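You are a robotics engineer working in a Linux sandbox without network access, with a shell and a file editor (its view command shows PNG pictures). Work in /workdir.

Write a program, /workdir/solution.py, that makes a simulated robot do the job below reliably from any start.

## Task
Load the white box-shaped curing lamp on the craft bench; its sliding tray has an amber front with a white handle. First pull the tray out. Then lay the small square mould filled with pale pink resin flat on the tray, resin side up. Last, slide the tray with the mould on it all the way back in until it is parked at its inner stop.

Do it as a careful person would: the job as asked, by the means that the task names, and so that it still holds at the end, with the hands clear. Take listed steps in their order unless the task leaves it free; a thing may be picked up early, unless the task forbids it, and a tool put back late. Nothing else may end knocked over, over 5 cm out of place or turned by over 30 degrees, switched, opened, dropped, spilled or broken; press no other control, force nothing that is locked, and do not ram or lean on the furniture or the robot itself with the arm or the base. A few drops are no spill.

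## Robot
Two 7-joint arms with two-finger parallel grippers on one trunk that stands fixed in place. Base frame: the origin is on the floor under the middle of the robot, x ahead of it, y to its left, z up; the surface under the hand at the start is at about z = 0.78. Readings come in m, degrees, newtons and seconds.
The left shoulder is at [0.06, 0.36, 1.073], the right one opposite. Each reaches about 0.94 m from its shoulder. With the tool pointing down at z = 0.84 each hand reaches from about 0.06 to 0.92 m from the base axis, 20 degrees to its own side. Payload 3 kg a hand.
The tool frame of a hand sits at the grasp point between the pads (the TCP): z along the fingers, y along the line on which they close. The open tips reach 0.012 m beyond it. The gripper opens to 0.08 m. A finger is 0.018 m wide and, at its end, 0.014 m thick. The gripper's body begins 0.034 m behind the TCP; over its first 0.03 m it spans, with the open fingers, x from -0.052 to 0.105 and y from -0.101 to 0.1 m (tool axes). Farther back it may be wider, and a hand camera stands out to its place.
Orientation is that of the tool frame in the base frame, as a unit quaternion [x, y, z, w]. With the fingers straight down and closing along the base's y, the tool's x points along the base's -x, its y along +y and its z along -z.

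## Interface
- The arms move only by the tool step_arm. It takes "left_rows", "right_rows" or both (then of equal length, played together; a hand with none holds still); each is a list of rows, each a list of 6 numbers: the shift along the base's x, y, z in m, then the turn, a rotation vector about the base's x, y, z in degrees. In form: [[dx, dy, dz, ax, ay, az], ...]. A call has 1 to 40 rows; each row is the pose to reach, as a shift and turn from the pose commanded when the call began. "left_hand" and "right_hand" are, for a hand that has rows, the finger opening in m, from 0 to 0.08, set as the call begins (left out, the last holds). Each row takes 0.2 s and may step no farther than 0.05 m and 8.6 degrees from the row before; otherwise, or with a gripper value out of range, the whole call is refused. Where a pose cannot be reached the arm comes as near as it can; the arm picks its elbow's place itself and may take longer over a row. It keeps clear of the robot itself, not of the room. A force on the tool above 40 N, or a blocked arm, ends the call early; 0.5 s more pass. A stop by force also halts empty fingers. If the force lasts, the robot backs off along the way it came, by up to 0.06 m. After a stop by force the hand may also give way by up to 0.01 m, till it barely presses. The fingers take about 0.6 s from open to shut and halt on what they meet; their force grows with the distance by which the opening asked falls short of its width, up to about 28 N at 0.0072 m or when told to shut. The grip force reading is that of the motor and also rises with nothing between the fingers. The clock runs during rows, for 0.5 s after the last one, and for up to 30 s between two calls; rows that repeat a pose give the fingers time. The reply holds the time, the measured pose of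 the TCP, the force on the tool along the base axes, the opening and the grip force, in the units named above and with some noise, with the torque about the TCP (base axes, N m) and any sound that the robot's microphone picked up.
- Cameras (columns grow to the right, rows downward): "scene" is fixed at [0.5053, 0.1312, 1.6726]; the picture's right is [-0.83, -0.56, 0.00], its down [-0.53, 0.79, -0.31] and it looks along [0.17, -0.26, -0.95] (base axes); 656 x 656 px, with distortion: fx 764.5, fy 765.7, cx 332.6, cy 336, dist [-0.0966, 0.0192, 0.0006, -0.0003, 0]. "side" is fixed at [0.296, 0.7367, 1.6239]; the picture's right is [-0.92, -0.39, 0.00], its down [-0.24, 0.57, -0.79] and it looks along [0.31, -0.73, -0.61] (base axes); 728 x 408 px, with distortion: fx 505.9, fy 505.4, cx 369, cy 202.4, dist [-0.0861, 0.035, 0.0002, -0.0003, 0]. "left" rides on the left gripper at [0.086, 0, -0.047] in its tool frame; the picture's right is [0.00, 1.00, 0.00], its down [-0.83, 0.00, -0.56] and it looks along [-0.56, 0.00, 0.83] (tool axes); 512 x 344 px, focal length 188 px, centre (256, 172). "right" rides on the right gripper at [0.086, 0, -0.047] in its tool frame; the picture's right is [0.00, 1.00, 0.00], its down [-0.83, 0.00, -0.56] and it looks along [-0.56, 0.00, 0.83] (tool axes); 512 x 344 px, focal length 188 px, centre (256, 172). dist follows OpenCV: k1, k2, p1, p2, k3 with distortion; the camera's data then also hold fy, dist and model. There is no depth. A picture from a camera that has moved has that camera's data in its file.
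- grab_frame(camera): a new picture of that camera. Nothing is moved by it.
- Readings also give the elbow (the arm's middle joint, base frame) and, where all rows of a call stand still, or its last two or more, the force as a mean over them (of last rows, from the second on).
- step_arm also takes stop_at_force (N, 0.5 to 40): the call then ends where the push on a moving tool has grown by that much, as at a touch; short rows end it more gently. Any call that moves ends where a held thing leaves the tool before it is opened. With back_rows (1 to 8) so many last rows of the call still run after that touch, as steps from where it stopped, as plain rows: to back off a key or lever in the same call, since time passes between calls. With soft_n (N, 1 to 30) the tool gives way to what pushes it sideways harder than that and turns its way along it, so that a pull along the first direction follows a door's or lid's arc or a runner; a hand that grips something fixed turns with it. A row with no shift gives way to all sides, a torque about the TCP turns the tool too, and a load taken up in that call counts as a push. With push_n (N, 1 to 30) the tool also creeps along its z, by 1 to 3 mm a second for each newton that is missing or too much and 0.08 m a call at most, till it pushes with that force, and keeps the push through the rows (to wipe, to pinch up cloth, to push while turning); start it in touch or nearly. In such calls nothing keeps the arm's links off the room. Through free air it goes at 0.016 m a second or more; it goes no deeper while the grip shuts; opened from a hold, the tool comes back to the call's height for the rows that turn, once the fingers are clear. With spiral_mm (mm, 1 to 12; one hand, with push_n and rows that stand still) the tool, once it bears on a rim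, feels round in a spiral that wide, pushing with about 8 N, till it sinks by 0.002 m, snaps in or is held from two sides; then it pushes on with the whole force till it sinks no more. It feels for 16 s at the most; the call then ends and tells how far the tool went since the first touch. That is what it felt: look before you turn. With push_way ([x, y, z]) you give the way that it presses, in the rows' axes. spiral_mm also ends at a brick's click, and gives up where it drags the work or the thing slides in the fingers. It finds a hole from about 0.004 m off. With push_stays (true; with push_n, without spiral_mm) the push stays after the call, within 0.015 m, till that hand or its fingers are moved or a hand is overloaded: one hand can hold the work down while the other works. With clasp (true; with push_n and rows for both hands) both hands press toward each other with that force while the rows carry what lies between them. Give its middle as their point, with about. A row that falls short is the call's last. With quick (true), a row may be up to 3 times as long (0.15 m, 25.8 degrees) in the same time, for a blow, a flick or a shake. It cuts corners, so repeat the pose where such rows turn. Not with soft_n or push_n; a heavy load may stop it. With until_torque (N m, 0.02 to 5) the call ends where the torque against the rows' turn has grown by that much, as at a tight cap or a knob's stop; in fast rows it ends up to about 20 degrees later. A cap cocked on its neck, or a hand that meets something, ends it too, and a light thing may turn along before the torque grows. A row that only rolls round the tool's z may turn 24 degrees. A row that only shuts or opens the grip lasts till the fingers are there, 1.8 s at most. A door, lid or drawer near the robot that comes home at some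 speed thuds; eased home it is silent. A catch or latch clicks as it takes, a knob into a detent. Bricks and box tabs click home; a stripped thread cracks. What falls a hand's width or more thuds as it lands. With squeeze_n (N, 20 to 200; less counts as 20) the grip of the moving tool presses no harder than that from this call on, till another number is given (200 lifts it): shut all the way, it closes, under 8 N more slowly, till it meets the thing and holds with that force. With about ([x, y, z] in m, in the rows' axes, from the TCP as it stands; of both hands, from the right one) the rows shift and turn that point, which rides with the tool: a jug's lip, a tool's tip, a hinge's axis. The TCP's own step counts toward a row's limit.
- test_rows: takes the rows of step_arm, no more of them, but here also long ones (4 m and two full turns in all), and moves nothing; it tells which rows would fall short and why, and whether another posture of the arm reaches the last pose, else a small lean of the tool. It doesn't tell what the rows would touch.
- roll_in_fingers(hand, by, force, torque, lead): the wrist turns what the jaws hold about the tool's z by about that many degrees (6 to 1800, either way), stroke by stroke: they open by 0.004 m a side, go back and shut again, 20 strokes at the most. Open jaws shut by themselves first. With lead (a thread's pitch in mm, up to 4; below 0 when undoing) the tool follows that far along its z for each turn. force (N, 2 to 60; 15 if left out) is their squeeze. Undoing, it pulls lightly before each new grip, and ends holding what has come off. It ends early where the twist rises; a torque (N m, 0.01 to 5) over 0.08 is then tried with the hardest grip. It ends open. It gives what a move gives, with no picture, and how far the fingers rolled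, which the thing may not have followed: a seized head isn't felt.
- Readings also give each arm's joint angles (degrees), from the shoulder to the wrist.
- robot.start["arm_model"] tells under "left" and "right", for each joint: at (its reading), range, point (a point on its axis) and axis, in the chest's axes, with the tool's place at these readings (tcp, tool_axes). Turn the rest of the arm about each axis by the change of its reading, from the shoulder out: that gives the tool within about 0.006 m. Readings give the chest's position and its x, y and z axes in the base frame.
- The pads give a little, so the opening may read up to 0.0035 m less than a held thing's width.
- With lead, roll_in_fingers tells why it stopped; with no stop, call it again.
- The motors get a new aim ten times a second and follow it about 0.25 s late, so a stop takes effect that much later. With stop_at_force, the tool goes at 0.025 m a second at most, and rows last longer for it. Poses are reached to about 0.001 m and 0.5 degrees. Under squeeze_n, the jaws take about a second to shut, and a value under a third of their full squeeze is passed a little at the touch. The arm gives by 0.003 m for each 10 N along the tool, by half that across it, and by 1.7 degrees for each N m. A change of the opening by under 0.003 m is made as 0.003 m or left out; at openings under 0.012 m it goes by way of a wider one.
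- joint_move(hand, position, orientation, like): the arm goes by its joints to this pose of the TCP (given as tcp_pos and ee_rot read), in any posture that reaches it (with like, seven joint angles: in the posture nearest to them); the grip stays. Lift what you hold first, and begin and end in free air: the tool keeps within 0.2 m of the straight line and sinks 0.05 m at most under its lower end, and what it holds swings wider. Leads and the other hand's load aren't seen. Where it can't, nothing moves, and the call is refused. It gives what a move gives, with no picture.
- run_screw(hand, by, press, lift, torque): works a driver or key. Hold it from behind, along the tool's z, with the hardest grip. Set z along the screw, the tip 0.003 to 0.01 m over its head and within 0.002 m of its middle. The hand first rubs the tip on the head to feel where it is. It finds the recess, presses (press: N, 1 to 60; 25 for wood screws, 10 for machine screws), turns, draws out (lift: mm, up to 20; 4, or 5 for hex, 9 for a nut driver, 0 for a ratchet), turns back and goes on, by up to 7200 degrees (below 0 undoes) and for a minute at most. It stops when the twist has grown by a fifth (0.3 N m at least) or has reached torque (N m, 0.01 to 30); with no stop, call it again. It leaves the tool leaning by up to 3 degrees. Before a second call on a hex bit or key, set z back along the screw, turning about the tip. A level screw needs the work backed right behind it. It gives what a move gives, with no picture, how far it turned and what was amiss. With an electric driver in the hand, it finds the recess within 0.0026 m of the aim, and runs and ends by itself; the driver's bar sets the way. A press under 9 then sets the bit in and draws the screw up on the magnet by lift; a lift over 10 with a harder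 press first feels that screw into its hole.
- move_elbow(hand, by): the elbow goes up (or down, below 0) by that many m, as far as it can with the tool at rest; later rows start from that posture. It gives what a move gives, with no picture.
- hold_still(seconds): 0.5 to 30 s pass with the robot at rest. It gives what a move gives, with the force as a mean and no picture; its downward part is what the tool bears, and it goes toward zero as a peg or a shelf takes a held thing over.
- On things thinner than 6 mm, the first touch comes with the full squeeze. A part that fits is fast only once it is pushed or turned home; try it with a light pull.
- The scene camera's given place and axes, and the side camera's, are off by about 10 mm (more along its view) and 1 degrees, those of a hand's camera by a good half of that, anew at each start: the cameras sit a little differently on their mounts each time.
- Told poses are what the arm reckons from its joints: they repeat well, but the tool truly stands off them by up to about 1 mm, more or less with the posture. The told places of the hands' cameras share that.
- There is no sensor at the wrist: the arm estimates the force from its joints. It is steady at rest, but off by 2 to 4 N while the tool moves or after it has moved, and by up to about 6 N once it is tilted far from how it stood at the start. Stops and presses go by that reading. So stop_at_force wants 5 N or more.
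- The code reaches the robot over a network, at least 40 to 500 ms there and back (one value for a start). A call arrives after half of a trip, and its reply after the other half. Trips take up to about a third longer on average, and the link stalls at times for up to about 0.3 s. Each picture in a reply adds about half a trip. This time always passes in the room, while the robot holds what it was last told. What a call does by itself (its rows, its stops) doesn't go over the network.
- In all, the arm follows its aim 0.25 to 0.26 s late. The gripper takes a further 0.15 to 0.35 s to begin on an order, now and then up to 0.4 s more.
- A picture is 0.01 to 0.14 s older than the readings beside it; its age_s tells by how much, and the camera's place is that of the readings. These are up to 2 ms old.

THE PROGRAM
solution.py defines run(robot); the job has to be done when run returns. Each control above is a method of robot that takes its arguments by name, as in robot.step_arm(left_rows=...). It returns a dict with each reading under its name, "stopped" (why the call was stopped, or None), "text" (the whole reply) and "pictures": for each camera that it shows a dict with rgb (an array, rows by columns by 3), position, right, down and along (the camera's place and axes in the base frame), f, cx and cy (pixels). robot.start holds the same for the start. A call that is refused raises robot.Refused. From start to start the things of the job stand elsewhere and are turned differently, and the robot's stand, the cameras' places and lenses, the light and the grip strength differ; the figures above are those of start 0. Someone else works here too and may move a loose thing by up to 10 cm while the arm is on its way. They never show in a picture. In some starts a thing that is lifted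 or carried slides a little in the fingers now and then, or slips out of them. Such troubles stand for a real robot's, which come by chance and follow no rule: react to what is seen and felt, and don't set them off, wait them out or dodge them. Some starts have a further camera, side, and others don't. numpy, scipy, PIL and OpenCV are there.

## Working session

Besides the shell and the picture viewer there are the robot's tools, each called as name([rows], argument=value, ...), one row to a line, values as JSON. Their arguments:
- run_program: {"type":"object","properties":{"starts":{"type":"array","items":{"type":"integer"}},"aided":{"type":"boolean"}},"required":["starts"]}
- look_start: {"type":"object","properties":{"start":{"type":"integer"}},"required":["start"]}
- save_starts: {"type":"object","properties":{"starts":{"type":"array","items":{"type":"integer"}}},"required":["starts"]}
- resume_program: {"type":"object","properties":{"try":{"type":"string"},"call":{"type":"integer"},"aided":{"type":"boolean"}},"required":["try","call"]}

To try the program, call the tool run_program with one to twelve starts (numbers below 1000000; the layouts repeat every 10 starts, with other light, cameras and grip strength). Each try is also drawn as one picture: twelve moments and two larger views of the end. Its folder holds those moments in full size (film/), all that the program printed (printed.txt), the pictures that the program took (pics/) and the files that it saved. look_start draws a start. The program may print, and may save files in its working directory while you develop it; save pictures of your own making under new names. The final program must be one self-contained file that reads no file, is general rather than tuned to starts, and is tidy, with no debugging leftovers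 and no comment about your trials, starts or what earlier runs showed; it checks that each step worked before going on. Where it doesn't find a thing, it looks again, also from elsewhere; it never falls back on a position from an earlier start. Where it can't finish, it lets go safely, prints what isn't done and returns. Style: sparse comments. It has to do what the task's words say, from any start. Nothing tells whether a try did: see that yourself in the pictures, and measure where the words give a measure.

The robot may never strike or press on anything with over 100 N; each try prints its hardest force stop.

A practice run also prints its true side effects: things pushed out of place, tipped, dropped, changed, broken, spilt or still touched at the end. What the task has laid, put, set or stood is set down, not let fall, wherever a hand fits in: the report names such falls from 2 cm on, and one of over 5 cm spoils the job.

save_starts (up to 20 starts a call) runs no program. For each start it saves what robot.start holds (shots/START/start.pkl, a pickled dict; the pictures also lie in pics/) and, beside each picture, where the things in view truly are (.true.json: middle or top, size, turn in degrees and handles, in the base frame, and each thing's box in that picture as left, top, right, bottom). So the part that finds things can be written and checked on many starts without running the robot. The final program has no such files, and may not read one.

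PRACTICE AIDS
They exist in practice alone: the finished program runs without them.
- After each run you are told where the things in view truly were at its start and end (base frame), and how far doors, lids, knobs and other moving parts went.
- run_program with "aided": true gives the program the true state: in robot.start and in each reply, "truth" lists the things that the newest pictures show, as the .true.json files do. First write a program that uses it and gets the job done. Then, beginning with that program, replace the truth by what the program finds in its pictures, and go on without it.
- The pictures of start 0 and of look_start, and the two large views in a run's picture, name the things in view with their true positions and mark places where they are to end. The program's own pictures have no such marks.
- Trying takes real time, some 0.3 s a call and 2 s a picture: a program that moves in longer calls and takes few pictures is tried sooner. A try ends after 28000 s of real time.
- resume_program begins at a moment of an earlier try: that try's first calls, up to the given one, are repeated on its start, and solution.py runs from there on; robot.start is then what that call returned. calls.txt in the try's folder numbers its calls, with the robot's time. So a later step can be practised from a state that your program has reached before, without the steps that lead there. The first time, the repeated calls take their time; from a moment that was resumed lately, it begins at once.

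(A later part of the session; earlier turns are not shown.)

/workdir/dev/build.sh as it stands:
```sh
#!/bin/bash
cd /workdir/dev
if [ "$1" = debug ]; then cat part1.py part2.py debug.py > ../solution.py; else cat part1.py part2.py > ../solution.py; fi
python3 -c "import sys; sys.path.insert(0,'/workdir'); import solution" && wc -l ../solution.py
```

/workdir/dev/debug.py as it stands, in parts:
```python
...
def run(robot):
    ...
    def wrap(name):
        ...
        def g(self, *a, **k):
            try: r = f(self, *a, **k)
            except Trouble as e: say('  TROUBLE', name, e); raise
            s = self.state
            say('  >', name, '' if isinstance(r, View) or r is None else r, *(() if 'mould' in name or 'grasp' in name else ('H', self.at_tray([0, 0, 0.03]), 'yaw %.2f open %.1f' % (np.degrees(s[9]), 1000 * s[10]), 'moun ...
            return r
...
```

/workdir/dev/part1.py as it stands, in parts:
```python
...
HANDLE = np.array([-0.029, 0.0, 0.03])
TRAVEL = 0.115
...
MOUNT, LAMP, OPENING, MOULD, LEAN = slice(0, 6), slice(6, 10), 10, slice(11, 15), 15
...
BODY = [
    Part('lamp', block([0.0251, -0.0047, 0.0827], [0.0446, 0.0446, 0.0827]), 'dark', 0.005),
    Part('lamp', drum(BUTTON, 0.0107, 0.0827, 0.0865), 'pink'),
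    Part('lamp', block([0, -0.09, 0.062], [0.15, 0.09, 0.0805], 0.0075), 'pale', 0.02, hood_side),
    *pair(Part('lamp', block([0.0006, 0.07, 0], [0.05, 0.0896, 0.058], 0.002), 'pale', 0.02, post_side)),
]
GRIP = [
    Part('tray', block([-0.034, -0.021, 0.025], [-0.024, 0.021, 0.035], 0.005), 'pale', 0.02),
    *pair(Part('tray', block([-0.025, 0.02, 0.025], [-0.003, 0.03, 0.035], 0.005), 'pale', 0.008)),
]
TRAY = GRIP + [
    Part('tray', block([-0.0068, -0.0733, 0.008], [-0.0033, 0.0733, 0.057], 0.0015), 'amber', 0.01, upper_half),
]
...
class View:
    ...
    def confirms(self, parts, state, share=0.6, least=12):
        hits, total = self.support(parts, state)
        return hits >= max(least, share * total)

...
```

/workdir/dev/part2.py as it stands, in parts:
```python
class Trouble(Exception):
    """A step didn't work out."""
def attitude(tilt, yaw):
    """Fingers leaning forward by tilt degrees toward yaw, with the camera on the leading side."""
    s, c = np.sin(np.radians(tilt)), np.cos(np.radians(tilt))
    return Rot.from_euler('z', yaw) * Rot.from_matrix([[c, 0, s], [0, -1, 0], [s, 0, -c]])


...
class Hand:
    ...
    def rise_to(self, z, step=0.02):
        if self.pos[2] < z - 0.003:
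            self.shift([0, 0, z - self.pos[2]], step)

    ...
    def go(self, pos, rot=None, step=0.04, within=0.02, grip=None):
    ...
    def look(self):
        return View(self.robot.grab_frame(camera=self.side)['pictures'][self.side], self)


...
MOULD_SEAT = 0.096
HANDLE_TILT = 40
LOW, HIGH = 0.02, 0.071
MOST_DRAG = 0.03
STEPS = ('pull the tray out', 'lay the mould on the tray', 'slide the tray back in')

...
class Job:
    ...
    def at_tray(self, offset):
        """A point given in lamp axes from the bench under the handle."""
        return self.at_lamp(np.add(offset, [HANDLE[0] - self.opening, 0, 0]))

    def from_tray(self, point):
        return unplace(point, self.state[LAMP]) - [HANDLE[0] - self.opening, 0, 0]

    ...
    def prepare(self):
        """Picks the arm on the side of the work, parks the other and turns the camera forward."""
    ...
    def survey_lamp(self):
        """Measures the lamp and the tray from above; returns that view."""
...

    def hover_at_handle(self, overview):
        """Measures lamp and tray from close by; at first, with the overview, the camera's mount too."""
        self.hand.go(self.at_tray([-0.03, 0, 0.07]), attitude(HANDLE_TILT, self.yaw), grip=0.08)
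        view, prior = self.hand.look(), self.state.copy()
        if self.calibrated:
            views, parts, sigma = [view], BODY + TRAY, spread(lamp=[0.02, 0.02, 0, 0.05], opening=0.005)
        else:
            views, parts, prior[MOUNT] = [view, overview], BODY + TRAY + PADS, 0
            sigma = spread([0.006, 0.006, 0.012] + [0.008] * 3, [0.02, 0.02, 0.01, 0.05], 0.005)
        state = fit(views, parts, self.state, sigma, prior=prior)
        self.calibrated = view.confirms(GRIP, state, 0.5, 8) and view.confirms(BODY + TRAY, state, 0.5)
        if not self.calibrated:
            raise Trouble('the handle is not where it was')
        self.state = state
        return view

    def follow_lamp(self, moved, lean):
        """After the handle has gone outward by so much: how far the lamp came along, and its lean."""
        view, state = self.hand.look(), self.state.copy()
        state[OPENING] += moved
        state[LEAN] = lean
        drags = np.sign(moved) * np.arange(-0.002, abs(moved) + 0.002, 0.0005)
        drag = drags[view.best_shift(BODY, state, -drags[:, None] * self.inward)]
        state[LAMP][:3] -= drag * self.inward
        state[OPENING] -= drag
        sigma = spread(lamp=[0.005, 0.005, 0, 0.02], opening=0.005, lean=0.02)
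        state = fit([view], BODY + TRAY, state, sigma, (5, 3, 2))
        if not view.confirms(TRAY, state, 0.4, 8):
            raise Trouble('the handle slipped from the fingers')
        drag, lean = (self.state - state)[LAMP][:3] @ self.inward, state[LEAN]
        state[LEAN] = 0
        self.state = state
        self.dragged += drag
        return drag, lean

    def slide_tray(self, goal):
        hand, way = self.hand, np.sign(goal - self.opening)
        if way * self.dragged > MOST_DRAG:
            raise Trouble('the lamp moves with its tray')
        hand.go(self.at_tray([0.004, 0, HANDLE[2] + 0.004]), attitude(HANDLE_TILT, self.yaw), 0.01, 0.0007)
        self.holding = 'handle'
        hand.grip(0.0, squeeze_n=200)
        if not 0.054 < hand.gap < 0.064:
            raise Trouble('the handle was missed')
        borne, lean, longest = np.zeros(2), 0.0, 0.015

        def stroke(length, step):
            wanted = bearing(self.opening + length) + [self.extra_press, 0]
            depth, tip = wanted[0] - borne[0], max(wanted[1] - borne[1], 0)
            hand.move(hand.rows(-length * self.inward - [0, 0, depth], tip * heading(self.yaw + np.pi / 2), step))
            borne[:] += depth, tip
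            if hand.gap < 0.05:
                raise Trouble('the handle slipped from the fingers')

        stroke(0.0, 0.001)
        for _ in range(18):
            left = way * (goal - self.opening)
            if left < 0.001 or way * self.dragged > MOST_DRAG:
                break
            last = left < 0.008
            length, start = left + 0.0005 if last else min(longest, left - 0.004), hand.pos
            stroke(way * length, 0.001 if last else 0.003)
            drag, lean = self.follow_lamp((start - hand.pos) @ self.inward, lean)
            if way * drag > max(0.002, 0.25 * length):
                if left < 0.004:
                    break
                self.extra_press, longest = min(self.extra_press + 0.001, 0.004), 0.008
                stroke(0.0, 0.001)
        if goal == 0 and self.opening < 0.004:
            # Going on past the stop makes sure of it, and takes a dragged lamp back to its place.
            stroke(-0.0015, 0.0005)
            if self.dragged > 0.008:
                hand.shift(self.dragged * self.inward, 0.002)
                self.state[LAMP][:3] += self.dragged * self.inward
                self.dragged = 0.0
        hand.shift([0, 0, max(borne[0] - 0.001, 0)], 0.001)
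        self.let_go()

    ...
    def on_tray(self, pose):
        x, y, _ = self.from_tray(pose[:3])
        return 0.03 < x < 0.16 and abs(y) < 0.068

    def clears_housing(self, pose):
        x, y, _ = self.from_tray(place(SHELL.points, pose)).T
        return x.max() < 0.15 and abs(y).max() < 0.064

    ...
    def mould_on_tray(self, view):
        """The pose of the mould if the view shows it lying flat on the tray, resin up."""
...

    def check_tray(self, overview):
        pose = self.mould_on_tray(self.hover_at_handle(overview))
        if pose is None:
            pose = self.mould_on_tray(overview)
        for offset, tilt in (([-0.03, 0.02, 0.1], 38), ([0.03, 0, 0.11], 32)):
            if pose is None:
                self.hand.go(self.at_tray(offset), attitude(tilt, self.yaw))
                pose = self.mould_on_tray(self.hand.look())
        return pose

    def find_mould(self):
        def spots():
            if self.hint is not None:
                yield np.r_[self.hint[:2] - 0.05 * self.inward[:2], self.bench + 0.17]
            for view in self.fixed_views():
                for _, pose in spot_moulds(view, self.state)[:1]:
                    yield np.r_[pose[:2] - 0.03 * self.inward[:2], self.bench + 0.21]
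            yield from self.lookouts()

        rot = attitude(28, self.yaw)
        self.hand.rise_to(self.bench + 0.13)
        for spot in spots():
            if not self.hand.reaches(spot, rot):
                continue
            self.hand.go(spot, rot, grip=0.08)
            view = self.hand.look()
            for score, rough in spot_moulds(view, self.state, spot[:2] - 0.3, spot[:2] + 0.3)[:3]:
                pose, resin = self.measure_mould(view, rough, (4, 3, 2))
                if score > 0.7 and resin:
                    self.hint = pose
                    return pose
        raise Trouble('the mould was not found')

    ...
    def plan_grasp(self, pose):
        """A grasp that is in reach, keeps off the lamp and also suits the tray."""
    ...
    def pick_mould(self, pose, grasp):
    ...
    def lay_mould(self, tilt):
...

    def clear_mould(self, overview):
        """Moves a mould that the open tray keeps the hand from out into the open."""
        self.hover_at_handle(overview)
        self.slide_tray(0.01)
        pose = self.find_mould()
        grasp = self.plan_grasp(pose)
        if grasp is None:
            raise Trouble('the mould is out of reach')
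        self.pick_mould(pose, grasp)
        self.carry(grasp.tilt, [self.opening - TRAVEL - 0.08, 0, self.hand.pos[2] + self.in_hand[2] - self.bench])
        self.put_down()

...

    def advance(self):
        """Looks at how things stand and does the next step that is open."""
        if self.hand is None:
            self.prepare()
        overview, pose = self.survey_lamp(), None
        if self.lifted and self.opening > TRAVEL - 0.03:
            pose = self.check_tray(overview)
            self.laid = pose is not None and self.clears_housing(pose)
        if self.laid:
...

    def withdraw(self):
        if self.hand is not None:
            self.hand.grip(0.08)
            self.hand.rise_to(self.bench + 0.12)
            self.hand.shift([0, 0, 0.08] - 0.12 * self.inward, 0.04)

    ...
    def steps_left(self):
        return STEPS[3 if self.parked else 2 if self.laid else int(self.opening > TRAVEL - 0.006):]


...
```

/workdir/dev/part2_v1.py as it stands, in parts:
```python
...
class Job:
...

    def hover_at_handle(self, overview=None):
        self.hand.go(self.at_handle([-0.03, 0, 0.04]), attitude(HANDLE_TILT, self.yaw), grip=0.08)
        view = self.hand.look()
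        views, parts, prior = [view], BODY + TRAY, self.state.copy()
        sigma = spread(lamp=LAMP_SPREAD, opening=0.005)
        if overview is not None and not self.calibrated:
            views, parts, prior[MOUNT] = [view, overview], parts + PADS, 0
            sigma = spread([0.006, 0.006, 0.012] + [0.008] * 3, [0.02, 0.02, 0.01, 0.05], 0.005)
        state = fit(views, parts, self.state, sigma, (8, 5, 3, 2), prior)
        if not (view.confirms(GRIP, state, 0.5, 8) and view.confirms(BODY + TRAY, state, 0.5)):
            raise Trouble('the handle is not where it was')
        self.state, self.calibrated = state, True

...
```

```bash
cd /workdir; for k in 28 29; do grep -v "shot\|test" runs/010_start$k/log.txt | sed -E 's/M\[[^]]*\] [-0-9.]+ t[0-9]+ //; s/mount.*//' | grep "stroke\|follow\|slide\|hover\|survey\|let_go" | cut -c1-175; echo; done | head -150
```

```text
12.1 survey_lamp [0.781, -0.0439, 0.939] F [-0.5, -1.3, -0.5] g 0.0799 T0.0 [0.881, -0.05, 0.81] L[0.985, -0.05, 0.822] -90.0 t0 
  > survey_lamp  H [ 0.8828 -0.0502  0.8102] yaw -0.58 open -0.1 
14.4 hover_at_handle [0.8532, -0.0499, 0.8505] F [-0.5, -1.0, 0.1] g 0.0799 T0.0 [0.881, -0.05, 0.81] L[0.985, -0.05, 0.822] -90.0 t0 
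  > hover_at_handle  H [ 0.8821 -0.0512  0.8104] yaw -0.32 open 0.4 
16.8 slide_tray [0.8856, -0.0511, 0.8145] F [-1.2, -1.5, 0.1] g 0.0799 T0.0 [0.881, -0.05, 0.81] L[0.985, -0.05, 0.822] -90.0 t0 
21.2 stroke [0.8857, -0.051, 0.8146] F [-7.9, -5.4, 9.7] g 0.0592 T-0.0 [0.881, -0.05, 0.81] L[0.985, -0.05, 0.822] -90.0 t0 
23.0 stroke [0.8735, -0.051, 0.8145] F [5.2, -1.8, 7.7] g 0.0592 T0.0121 [0.869, -0.05, 0.81] L[0.985, -0.05, 0.822] -90.0 t0 
  > follow_lamp (np.float64(-0.0005670566435798019), np.float64(0.003719755172912092)) H [ 0.8703 -0.0511  0.8104] yaw -0.26 open 12.8 
25.2 stroke [0.8581, -0.0509, 0.8145] F [3.8, -2.9, 9.3] g 0.0588 T0.0273 [0.854, -0.05, 0.81] L[0.985, -0.05, 0.822] -90.0 t0 
  > follow_lamp (np.float64(0.0008305918116212535), np.float64(-0.007155667395039311)) H [ 0.855  -0.0509  0.8104] yaw -0.36 open 27.2 
27.6 stroke [0.8438, -0.0512, 0.8146] F [6.4, -2.2, 6.5] g 0.0588 T0.0416 [0.839, -0.05, 0.81] L[0.985, -0.05, 0.822] -90.0 t0 
  > follow_lamp (np.float64(-0.00032967342129075564), np.float64(0.0010603279432280198)) H [ 0.8406 -0.0521  0.8104] yaw -0.09 open 42.0 
30.0 stroke [0.8281, -0.0504, 0.8147] F [3.8, -1.1, 6.2] g 0.0588 T0.0567 [0.824, -0.049, 0.81] L[0.984, -0.05, 0.822] -90.0 t0 
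  > follow_lamp (np.float64(0.0008414560944096561), np.float64(-0.0006146563773200752)) H [ 0.8249 -0.0507  0.8104] yaw -0.56 open 56.8 
32.4 stroke [0.8132, -0.0505, 0.8145] F [4.8, -1.5, 5.3] g 0.0588 T0.0711 [0.809, -0.049, 0.81] L[0.984, -0.05, 0.822] -90.0 t0 
  > follow_lamp (np.float64(1.9795090502266647e-05), np.float64(0.0028455880565507402)) H [ 0.8105 -0.0504  0.8104] yaw -0.66 open 71.2 
34.7 stroke [0.7982, -0.05, 0.8143] F [4.6, -1.8, 5.2] g 0.0588 T0.0854 [0.794, -0.049, 0.809] L[0.983, -0.051, 0.822] -91.0 t0 
  > follow_lamp (np.float64(0.0006970881614907717), np.float64(0.005675376618215824)) H [ 0.7954 -0.0498  0.8104] yaw -0.98 open 85.7 
37.1 stroke [0.7825, -0.0498, 0.8146] F [4.8, -0.9, 3.7] g 0.0588 T0.1007 [0.778, -0.049, 0.81] L[0.983, -0.051, 0.822] -91.0 t0 
  > follow_lamp (np.float64(0.00029419954305890013), np.float64(0.00014240147684925453)) H [ 0.7796 -0.0496  0.8104] yaw -0.92 open 101.2 
39.0 stroke [0.7741, -0.0498, 0.8141] F [5.3, -1.0, 3.1] g 0.0588 T0.1089 [0.77, -0.048, 0.809] L[0.983, -0.051, 0.822] -91.0 t0 
  > follow_lamp (np.float64(2.439392530407498e-05), np.float64(0.004818972573252979)) H [ 0.7713 -0.0493  0.8104] yaw -0.88 open 109.4 
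41.5 stroke [0.769, -0.0494, 0.8139] F [5.1, -1.1, 2.5] g 0.0588 T0.1134 [0.765, -0.048, 0.809] L[0.982, -0.051, 0.822] -91.0 t0 
  > follow_lamp (np.float64(0.0003177011945175076), np.float64(0.00744447418225557)) H [ 0.7664 -0.0494  0.8104] yaw -1.00 open 113.9 
43.3 slide_tray [0.7682, -0.0495, 0.8151] F [4.5, -0.9, 0.9] g 0.0588 T0.1141 [0.764, -0.048, 0.81] L[0.982, -0.051, 0.822] -91.0 t0 
47.1 let_go [0.7367, -0.0497, 0.8533] F [0.1, -2.0, 0.1] g 0.0799 T0.1141 [0.764, -0.048, 0.81] L[0.982, -0.051, 0.822] -91.0 t0 
49.6 survey_lamp [0.7643, -0.049, 0.9406] F [-0.9, -2.1, -0.6] g 0.0799 T0.1141 [0.764, -0.048, 0.81] L[0.982, -0.051, 0.822] -91.0 t0 
  > survey_lamp  H [ 0.7659 -0.0485  0.8104] yaw -1.14 open 113.6 
60.8 survey_lamp [0.7629, -0.0485, 0.9412] F [-1.7, -2.2, -0.7] g 0.0799 T0.1141 [0.764, -0.048, 0.81] L[0.982, -0.051, 0.822] -91.0 t0 
  > survey_lamp  H [ 0.7657 -0.0486  0.8104] yaw -1.12 open 114.1 
90.5 let_go [0.871, -0.0516, 0.8666] F [-1.8, -2.7, 0.0] g 0.0677 T0.1141 [0.764, -0.048, 0.81] L[0.982, -0.051, 0.822] -91.0 t0 
93.9 survey_lamp [0.7637, -0.0484, 0.9409] F [-1.6, -3.6, -0.1] g 0.0795 T0.1141 [0.764, -0.048, 0.81] L[0.982, -0.051, 0.822] -91.0 t0 
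  > survey_lamp  H [ 0.7653 -0.049   0.8104] yaw -1.08 open 114.4 
96.7 hover_at_handle [0.7357, -0.0492, 0.8512] F [-1.7, -2.0, -0.9] g 0.0795 T0.1141 [0.764, -0.048, 0.81] L[0.982, -0.051, 0.822] -91.0 t0 
  > hover_at_handle  H [ 0.7659 -0.0495  0.8104] yaw -0.98 open 114.0 
98.2 hover_at_handle [0.7359, -0.0491, 0.8499] F [-0.6, -1.0, 0.1] g 0.0795 T0.1141 [0.764, -0.048, 0.81] L[0.982, -0.051, 0.822] -91.0 t0 
  > hover_at_handle  H [ 0.7657 -0.0495  0.8104] yaw -0.97 open 114.1 
100.4 slide_tray [0.7693, -0.0495, 0.814] F [-1.0, -2.2, -0.7] g 0.0795 T0.1141 [0.764, -0.048, 0.81] L[0.982, -0.051, 0.822] -91.0 t0 
104.4 stroke [0.7696, -0.0497, 0.815] F [-1.0, -2.8, 3.4] g 0.0592 T0.1141 [0.764, -0.049, 0.81] L[0.982, -0.051, 0.822] -91.0 t0 
106.4 stroke [0.7833, -0.049, 0.8139] F [-5.9, -3.1, 5.5] g 0.0592 T0.1008 [0.778, -0.048, 0.809] L[0.983, -0.051, 0.822] -91.0 t0 
  > follow_lamp (np.float64(-0.0007796470718171555), np.float64(0.0026498265010098114)) H [ 0.7794 -0.0491  0.8104] yaw -1.24 open 101.3 
108.7 stroke [0.7984, -0.0494, 0.8144] F [-6.6, -4.5, 7.1] g 0.0592 T0.0858 [0.793, -0.048, 0.81] L[0.983, -0.051, 0.822] -91.0 t0 
  > follow_lamp (np.float64(-8.979446655552308e-05), np.float64(0.0002789629237102125)) H [ 0.7946 -0.0494  0.8104] yaw -1.23 open 86.1 
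111.1 stroke [0.8133, -0.0496, 0.8145] F [-4.9, -3.4, 6.9] g 0.0592 T0.0712 [0.808, -0.048, 0.81] L[0.983, -0.051, 0.822] -91.0 t0 
  > follow_lamp (np.float64(0.00013062573492200882), np.float64(-0.0036276657431493073)) H [ 0.8092 -0.0495  0.8104] yaw -1.26 open 71.3 
113.6 stroke [0.8293, -0.0498, 0.8145] F [-6.0, -3.6, 8.8] g 0.0592 T0.0552 [0.824, -0.049, 0.81] L[0.983, -0.051, 0.822] -91.0 t0 
  > follow_lamp (np.float64(0.00030748660734850617), np.float64(-0.0023641274626472345)) H [ 0.825  -0.05    0.8104] yaw -1.25 open 55.3 
116.0 stroke [0.8444, -0.0501, 0.8145] F [-6.1, -3.1, 9.1] g 0.0592 T0.0399 [0.839, -0.049, 0.81] L[0.983, -0.051, 0.822] -91.0 t0 
  > follow_lamp (np.float64(0.00010304259922477963), np.float64(-0.003618790325290987)) H [ 0.8401 -0.0504  0.8104] yaw -1.29 open 40.0 
118.5 stroke [0.8592, -0.0505, 0.8146] F [-6.0, -4.8, 9.6] g 0.0592 T0.025 [0.854, -0.049, 0.81] L[0.983, -0.051, 0.822] -91.0 t0 
  > follow_lamp (np.float64(0.0004206136825581983), np.float64(-0.012196925765852292)) H [ 0.8549 -0.0504  0.8104] yaw -1.34 open 24.9 
120.7 stroke [0.8743, -0.0507, 0.8145] F [-6.4, -2.2, 9.0] g 0.0592 T0.0102 [0.869, -0.049, 0.81] L[0.983, -0.051, 0.822] -91.0 t0 
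  > follow_lamp (np.float64(-0.0004820862276336255), np.float64(-0.005825497913485604)) H [ 0.8699 -0.0508  0.8104] yaw -1.28 open 10.3 
122.7 stroke [0.8812, -0.0509, 0.8143] F [-3.1, -1.7, 10.7] g 0.0592 T0.0033 [0.876, -0.05, 0.81] L[0.983, -0.051, 0.822] -91.0 t0 
  > follow_lamp (np.float64(-0.0009241721439369143), np.float64(0.006652548159312748)) H [ 0.8768 -0.0511  0.8104] yaw -1.27 open 4.4 
125.0 stroke [0.8849, -0.051, 0.8143] F [-10.7, -3.4, 10.3] g 0.0588 T-0.0 [0.879, -0.049, 0.81] L[0.983, -0.051, 0.822] -91.0 t0  heard: thud
  > follow_lamp (np.float64(-0.0005277065404350652), np.float64(0.007594318740982002)) H [ 0.8803 -0.051   0.8104] yaw -1.32 open 1.4 
126.6 stroke [0.8869, -0.0505, 0.8134] F [-9.7, -2.3, 9.9] g 0.0588 T-0.0 [0.881, -0.049, 0.81] L[0.985, -0.051, 0.822] -91.0 t0 
  > follow_lamp (np.float64(-0.0012946091059540244), np.float64(0.005356590692619505)) H [ 0.8818 -0.0504  0.8104] yaw -1.66 open 1.2 
128.2 stroke [0.888, -0.05, 0.8135] F [-10.4, -3.6, 9.6] g 0.0588 T-0.0 [0.882, -0.049, 0.81] L[0.986, -0.051, 0.822] -92.0 t0 
  > follow_lamp (np.float64(-0.0014704957527132646), np.float64(0.006539227643119662)) H [ 0.8832 -0.0502  0.8104] yaw -1.79 open 1.3 
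129.8 stroke [0.8907, -0.0502, 0.8133] F [-10.4, -2.1, 9.7] g 0.0588 T-0.0 [0.885, -0.049, 0.81] L[0.989, -0.052, 0.822] -92.0 t0 
  > follow_lamp (np.float64(-0.0021967522006674863), np.float64(0.004803728130787999)) H [ 0.8856 -0.0503  0.8104] yaw -1.89 open 1.0 
131.6 stroke [0.8923, -0.0503, 0.8131] F [-4.8, -1.3, 8.3] g 0.0588 T-0.0 [0.887, -0.049, 0.81] L[0.99, -0.052, 0.822] -91.0 t0 
133.6 slide_tray [0.8921, -0.0511, 0.8132] F [-2.9, 0.2, -0.3] g 0.0588 T0.0 [0.886, -0.05, 0.81] L[0.99, -0.052, 0.822] -91.0 t0 
137.3 let_go [0.8626, -0.0517, 0.8533] F [-0.5, -0.6, 0.1] g 0.0799 T-0.0 [0.887, -0.051, 0.81] L[0.991, -0.053, 0.822] -91.0 t0 
138.5 hover_at_handle [0.8554, -0.0482, 0.8508] F [-1.1, -1.3, -0.4] g 0.0799 T-0.0 [0.887, -0.051, 0.81] L[0.991, -0.053, 0.822] -91.0 t0 
  > hover_at_handle  H [ 0.888  -0.0518  0.8104] yaw -1.60 open 0.3 

10.8 survey_lamp [0.7199, -0.008, 0.9403] F [-2.1, 0.5, -1.5] g 0.08 T0.0 [0.831, 0.0, 0.81] L[0.935, 0.0, 0.822] -90.0 t0 
  > survey_lamp  H [ 0.8319 -0.003   0.8104] yaw -0.38 open -0.2 
13.0 hover_at_handle [0.8019, -0.0022, 0.85] F [-1.6, 1.9, -1.3] g 0.08 T0.0 [0.831, 0.0, 0.81] L[0.935, 0.0, 0.822] -90.0 t0 
  > hover_at_handle  H [ 0.8311 -0.0006  0.8103] yaw -0.09 open 0.5 
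14.9 slide_tray [0.8353, -0.0011, 0.8148] F [-2.0, 1.4, -1.0] g 0.08 T0.0 [0.831, 0.0, 0.81] L[0.935, 0.0, 0.822] -90.0 t0 
18.9 stroke [0.8352, -0.0013, 0.8145] F [-5.7, -0.1, 7.0] g 0.0589 T-0.0 [0.831, -0.001, 0.81] L[0.935, -0.001, 0.822] -90.0 t0 
20.6 stroke [0.8232, -0.001, 0.8142] F [4.2, 0.8, 8.1] g 0.0589 T0.0121 [0.819, -0.001, 0.81] L[0.935, -0.001, 0.822] -90.0 t0 
  > follow_lamp (np.float64(-0.0001721877305991698), np.float64(-0.00043075469741339975)) H [ 0.8195 -0.0015  0.8103] yaw 0.19 open 12.3 
22.4 stroke [0.8086, -0.0014, 0.8144] F [4.0, 1.6, 7.5] g 0.0589 T0.0264 [0.805, -0.001, 0.81] L[0.935, -0.001, 0.822] -90.0 t0 
  > follow_lamp (np.float64(0.00046010828203175427), np.float64(-0.0035757210082966516)) H [ 0.8048 -0.0018  0.8103] yaw 0.23 open 26.6 
24.4 stroke [0.7927, -0.0014, 0.8145] F [4.7, -0.1, 6.3] g 0.0589 T0.0422 [0.789, -0.001, 0.81] L[0.935, -0.001, 0.822] -90.0 t0 
  > follow_lamp (np.float64(0.00023752011031619557), np.float64(-0.0013704613268977585)) H [ 0.789  -0.0019  0.8103] yaw 0.24 open 42.1 
26.4 stroke [0.7784, -0.001, 0.8147] F [3.8, 1.0, 4.1] g 0.0589 T0.0562 [0.774, -0.001, 0.81] L[0.934, -0.001, 0.822] -90.0 t0 
  > follow_lamp (np.float64(0.00046696966889736254), np.float64(-0.0013761965138820347)) H [ 0.7745 -0.0016  0.8103] yaw -0.12 open 56.2 
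28.4 stroke [0.7628, -0.0009, 0.8136] F [4.4, 1.0, 3.7] g 0.0589 T0.0708 [0.759, -0.001, 0.809] L[0.933, -0.001, 0.823] -90.0 t1 
  > follow_lamp (np.float64(0.0005308271245670024), np.float64(0.011578592370313247)) H [ 0.7591 -0.0015  0.8103] yaw -0.15 open 71.0 
30.4 stroke [0.7476, -0.0012, 0.8138] F [5.0, 1.0, 3.2] g 0.0589 T0.0859 [0.743, -0.001, 0.809] L[0.933, -0.001, 0.823] -90.0 t1 
  > follow_lamp (np.float64(-0.0006628510742101647), np.float64(0.02182272540223221)) H [ 0.7438 -0.0031  0.8103] yaw 0.22 open 87.0 
32.5 stroke [0.7329, -0.0009, 0.8141] F [3.1, 1.2, 2.1] g 0.0589 T0.1 [0.728, 0.0, 0.809] L[0.932, -0.001, 0.822] -90.0 t1 
  > follow_lamp (np.float64(0.0012654915211724907), np.float64(0.019150532012192134)) H [ 0.7283 -0.0029  0.8103] yaw 0.19 open 101.2 
33.9 stroke [0.7238, -0.0008, 0.8142] F [4.3, 1.6, 2.5] g 0.0589 T0.1088 [0.719, 0.0, 0.809] L[0.932, -0.002, 0.822] -90.0 t0 
  > follow_lamp (np.float64(0.00013512347796525837), np.float64(0.01929973522172171)) H [ 0.7194 -0.0029  0.8103] yaw 0.18 open 110.0 
35.7 stroke [0.7196, -0.0011, 0.814] F [3.3, 2.3, 2.3] g 0.0589 T0.1122 [0.715, -0.001, 0.809] L[0.931, -0.001, 0.822] -90.0 t1 
  > follow_lamp (np.float64(0.0006124169243702282), np.float64(0.020045005144290983)) H [ 0.7154 -0.0033  0.8103] yaw 0.30 open 113.4 
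37.1 slide_tray [0.7193, -0.0008, 0.8155] F [5.2, 3.5, 0.3] g 0.0589 T0.1123 [0.715, 0.0, 0.81] L[0.931, -0.002, 0.822] -90.0 t0 
40.7 let_go [0.6868, -0.001, 0.8532] F [-2.3, 1.0, -1.8] g 0.0798 T0.1123 [0.715, 0.0, 0.81] L[0.931, -0.002, 0.822] -90.0 t0 
42.9 survey_lamp [0.7132, -0.0035, 0.9406] F [-1.7, 1.4, -1.4] g 0.0798 T0.1123 [0.715, 0.0, 0.81] L[0.931, -0.002, 0.822] -90.0 t0 
  > survey_lamp  H [ 0.7138 -0.0008  0.8103] yaw -0.35 open 114.3 
67.4 let_go [0.8168, -0.0029, 0.87] F [-0.3, -1.0, -3.7] g 0.0683 T0.1123 [0.715, 0.0, 0.81] L[0.931, -0.002, 0.822] -90.0 t0 
70.0 survey_lamp [0.7135, -0.0008, 0.9408] F [-2.8, 1.1, -1.6] g 0.08 T0.1123 [0.715, 0.0, 0.81] L[0.931, -0.002, 0.822] -90.0 t0 
  > survey_lamp  H [ 0.7136 -0.0006  0.8103] yaw -0.47 open 114.4 
71.6 hover_at_handle [0.6839, 0.0001, 0.8509] F [-1.3, 1.6, -2.8] g 0.08 T0.1123 [0.715, 0.0, 0.81] L[0.931, -0.002, 0.822] -90.0 t0 
  > hover_at_handle  H [ 0.7156 -0.0013  0.8103] yaw -0.32 open 112.4 
72.6 hover_at_handle [0.6855, -0.0018, 0.8493] F [-2.4, 1.5, -0.3] g 0.08 T0.1123 [0.715, 0.0, 0.81] L[0.931, -0.002, 0.822] -90.0 t0 
  > hover_at_handle  H [ 0.7155 -0.001   0.8103] yaw -0.35 open 112.4 
74.4 slide_tray [0.7195, -0.0012, 0.8144] F [-1.5, 1.7, -1.3] g 0.08 T0.1123 [0.715, 0.0, 0.81] L[0.931, -0.002, 0.822] -90.0 t0 
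78.0 stroke [0.7196, -0.0012, 0.8142] F [-4.4, 0.9, 3.7] g 0.0589 T0.1123 [0.715, -0.001, 0.809] L[0.931, -0.002, 0.822] -90.0 t0 
79.9 stroke [0.7336, -0.0008, 0.8144] F [-7.5, -0.3, 4.7] g 0.0589 T0.0986 [0.728, -0.001, 0.809] L[0.931, -0.002, 0.822] -90.0 t0 
  > follow_lamp (np.float64(-0.00020495870857901576), np.float64(0.00839081479215285)) H [ 0.7289 -0.0017  0.8103] yaw -0.27 open 99.3 
81.9 stroke [0.7484, -0.001, 0.8147] F [-8.3, -0.6, 4.9] g 0.0589 T0.0837 [0.743, -0.001, 0.809] L[0.931, -0.002, 0.822] -90.0 t0 
  > follow_lamp (np.float64(-0.00011271483125150928), np.float64(0.01471113723385911)) H [ 0.7435 -0.0027  0.8103] yaw -0.01 open 84.8 
83.9 stroke [0.7641, -0.0011, 0.8153] F [-6.6, -2.2, 7.0] g 0.0589 T0.0683 [0.759, -0.001, 0.81] L[0.931, -0.002, 0.822] -90.0 t0 
  > follow_lamp (np.float64(0.00016026529752021637), np.float64(0.00961647667499548)) H [ 0.7589 -0.0028  0.8103] yaw -0.01 open 69.2 
85.9 stroke [0.7788, -0.0008, 0.8155] F [-7.5, -1.3, 7.8] g 0.0589 T0.0536 [0.774, -0.001, 0.81] L[0.931, -0.002, 0.822] -90.0 t0 
  > follow_lamp (np.float64(2.8196812324024255e-05), np.float64(0.008754872184086573)) H [ 0.7737 -0.0033  0.8103] yaw -0.03 open 54.4 
87.9 stroke [0.7942, -0.0012, 0.8154] F [-5.8, 0.1, 9.7] g 0.0589 T0.0383 [0.789, -0.001, 0.81] L[0.931, -0.002, 0.822] -90.0 t0 
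  > follow_lamp (np.float64(5.527430391902761e-05), np.float64(0.008540400361655218)) H [ 0.789  -0.0031  0.8103] yaw -0.15 open 39.0 
89.9 stroke [0.8091, -0.0011, 0.8153] F [-6.6, -1.1, 9.6] g 0.0589 T0.0232 [0.804, -0.001, 0.81] L[0.931, -0.002, 0.822] -90.0 t0 
  > follow_lamp (np.float64(0.0003875774023067782), np.float64(-0.008534893926944708)) H [ 0.8044 -0.0012  0.8103] yaw -0.50 open 23.3 
91.8 stroke [0.8245, -0.0014, 0.8153] F [-7.3, -2.6, 10.2] g 0.0589 T0.008 [0.819, -0.001, 0.81] L[0.931, -0.002, 0.822] -90.0 t0 
  > follow_lamp (np.float64(-0.0010111460216218925), np.float64(0.004234655997431444)) H [ 0.8202 -0.0014  0.8103] yaw -0.53 open 8.5 
93.0 stroke [0.8285, -0.0013, 0.8154] F [-6.8, -1.1, 10.3] g 0.0589 T0.0039 [0.823, -0.001, 0.81] L[0.931, -0.002, 0.822] -90.0 t0 
  > follow_lamp (np.float64(0.0004966529009120479), np.float64(0.00040410582140823167)) H [ 0.8238 -0.0014  0.8103] yaw -0.46 open 4.4 
94.8 stroke [0.833, -0.0012, 0.8154] F [-8.4, -1.6, 9.3] g 0.0589 T-0.0 [0.828, -0.001, 0.81] L[0.932, -0.002, 0.822] -91.0 t0 
  > follow_lamp (np.float64(-0.0009029112255418426), np.float64(0.005416934938187151)) H [ 0.8284 -0.001   0.8103] yaw -0.56 open 0.7 
96.4 stroke [0.8339, -0.0005, 0.8152] F [-11.1, -3.9, 10.3] g 0.0589 T-0.0 [0.829, 0.0, 0.81] L[0.933, -0.001, 0.822] -91.0 t0 
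98.2 slide_tray [0.834, -0.0005, 0.8153] F [-7.3, -1.9, 2.2] g 0.0589 T-0.0 [0.829, 0.0, 0.81] L[0.933, -0.001, 0.822] -91.0 t0 
101.9 let_go [0.8056, -0.0014, 0.8534] F [-0.7, 0.6, -2.3] g 0.0798 T0.0 [0.829, 0.0, 0.81] L[0.933, -0.001, 0.822] -91.0 t0 
103.5 hover_at_handle [0.798, -0.0006, 0.8494] F [-0.8, 0.5, -1.5] g 0.0798 T0.0 [0.829, 0.0, 0.81] L[0.933, -0.001, 0.822] -91.0 t0 
  > hover_at_handle  H [ 0.8291 -0.0009  0.8103] yaw -0.66 open 0.6 
```

```bash
cd /workdir/dev; python3 - <<'E'
s=open('part2.py').read()
def rep(a,b):
    global s
    assert s.count(a)==1,a
    s=s.replace(a,b)
rep("""        self.calibrated = view.confirms(GRIP, state, 0.5, 8) and view.confirms(BODY + TRAY, state, 0.5)
""","""        self.calibrated = view.confirms(TRAY, state, 0.45) and view.confirms(BODY + TRAY, state, 0.5)
""")
rep("""        state[LEAN] = lean
        drags""","""        may_lean = state[OPENING] > 0.035
        state[LEAN] = lean * may_lean
        drags""")
rep("opening=0.005, lean=0.02)","opening=0.005, lean=0.02 * may_lean)")
rep("""            left = way * (goal - self.opening)
            if left < 0.001 or way * self.dragged > MOST_DRAG:
                break
            last = left < 0.008
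            length, start = left + 0.0005 if last else min(longest, left - 0.004), hand.pos
            stroke(way * length, 0.001 if last else 0.003)
            drag, lean = self.follow_lamp((start - hand.pos) @ self.inward, lean)
            if way * drag > max(0.002, 0.25 * length):
                if left < 0.004:
                    break
                self.extra_press""","""            left = way * (goal - self.opening)
            if left < 0.002 or way * self.dragged > MOST_DRAG:
                break
            last = left < 0.008
            length, start = left if last else min(longest, left - 0.004), hand.pos
            stroke(way * length, 0.0004 if last else 0.003)
            drag, lean = self.follow_lamp((start - hand.pos) @ self.inward, lean)
            if left < 0.004 and way * drag > length / 2:
                break
            if way * drag > max(0.002, length / 4):
                self.extra_press""")
rep("""            stroke(-0.0015, 0.0005)
""","""            stroke(-0.0025, 0.0004)
""")
rep("""    def check_tray(self, overview):
        pose = self.mould_on_tray(self.hover_at_handle(overview))
        if pose is None:
            pose = self.mould_on_tray(overview)
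        for offset, tilt in (([-0.03, 0.02, 0.1], 38), ([0.03, 0, 0.11], 32)):
            if pose is None:
                self.hand.go(self.at_tray(offset), attitude(tilt, self.yaw))
                pose = self.mould_on_tray(self.hand.look())
        return pose
""","""    def check_tray(self, close_up, overview):
        def views():
            yield from (close_up, overview)
            for offset, tilt in (([-0.03, 0.02, 0.1], 38), ([0.03, 0, 0.11], 32)):
                self.hand.go(self.at_tray(offset), attitude(tilt, self.yaw))
                yield self.hand.look()

        return next((pose for pose in map(self.mould_on_tray, views()) if pose is not None), None)
""")
rep("""        hand.go(self.at_tray([0.004, 0, HANDLE[2] + 0.004]), attitude(HANDLE_TILT, self.yaw), 0.01, 0.0007)
""","""        if np.linalg.norm(self.from_tray(hand.pos) - HOVER) > 0.01:
            self.hover_at_handle()
        hand.go(self.at_tray([0.004, 0, HANDLE[2] + 0.004]), attitude(HANDLE_TILT, self.yaw), 0.01, 0.0007)
""")
rep("""    def hover_at_handle(self, overview):
        \"\"\"Measures lamp and tray from close by; at first, with the overview, the camera's mount too.\"\"\"
        self.hand.go(self.at_tray([-0.03, 0, 0.07]),""","""    def hover_at_handle(self, overview=None):
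        \"\"\"Measures lamp and tray from close by; at first, with the overview, the camera's mount too.\"\"\"
        self.hand.go(self.at_tray(HOVER),""")
rep("""HANDLE_TILT = 40
""","""HANDLE_TILT = 40
HOVER = np.array([-0.03, 0, 0.07])
""")
rep("""    def clear_mould(self, overview):
        \"\"\"Moves a mould that the open tray keeps the hand from out into the open.\"\"\"
        self.hover_at_handle(overview)
        self.slide_tray(0.01)
""","""    def clear_mould(self):
        \"\"\"Moves the mould away from the tray, which has to go back in for that.\"\"\"
        self.slide_tray(0.01)
""")
a=s.index("    def advance(self):"); b=s.index("    def withdraw(self):")
s=s[:a]+'''    def fetch_mould(self, pose):
        self.hand.rise_to(self.bench + 0.13)
        pose = self.find_mould() if pose is None else pose
        grasp = self.plan_grasp(pose)
        if grasp is not None:
            self.pick_mould(pose, grasp)
            self.lay_mould(grasp.tilt)
        elif self.on_tray(pose) or np.linalg.norm(self.from_tray(pose[:3]) - [0.06, 0, 0]) > 0.2:
            raise Trouble('the mould is out of reach')
        else:
            self.hand.rise_to(self.bench + 0.13)
            self.clear_mould()

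    def park_tray(self):
        if self.opening > self.slack:
            self.slide_tray(0.0)
            self.hover_at_handle()
        self.parked = self.opening < self.slack
        self.slack = min(self.slack + 0.0005, 0.003)

    def advance(self):
        """Looks at how things stand and does the next step that is open."""
        if self.hand is None:
            self.prepare()
        overview = self.survey_lamp()
        close_up, pose = self.hover_at_handle(overview), None
        if self.lifted and self.opening > TRAVEL - 0.03:
            pose = self.check_tray(close_up, overview)
            self.laid = pose is not None and self.clears_housing(pose)
        if self.laid:
            self.park_tray()
        elif self.opening < OUT:
            self.slide_tray(TRAVEL)
        else:
            self.fetch_mould(pose)

'''+s[b:]
rep("int(self.opening > TRAVEL - 0.006)","int(self.opening >= OUT)")
rep("MOST_DRAG = 0.03\n","OUT = TRAVEL - 0.006\nMOST_DRAG = 0.03\n")
rep("""            self.hand.rise_to(self.bench + 0.13)
            self.clear_mould()""","""            self.clear_mould()""")
open('part2.py','w').write(s)
E
sed -i "s/say('  >', name, '' if isinstance(r, View) or r is None else r,/say('  >', name, '' if isinstance(r, View) or r is None else np.round(np.array(r) * [1000, 57.3], 1) if name == 'follow_lamp' else r,/" debug.py
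./build.sh debug
```

```text
987 ../solution.py
```

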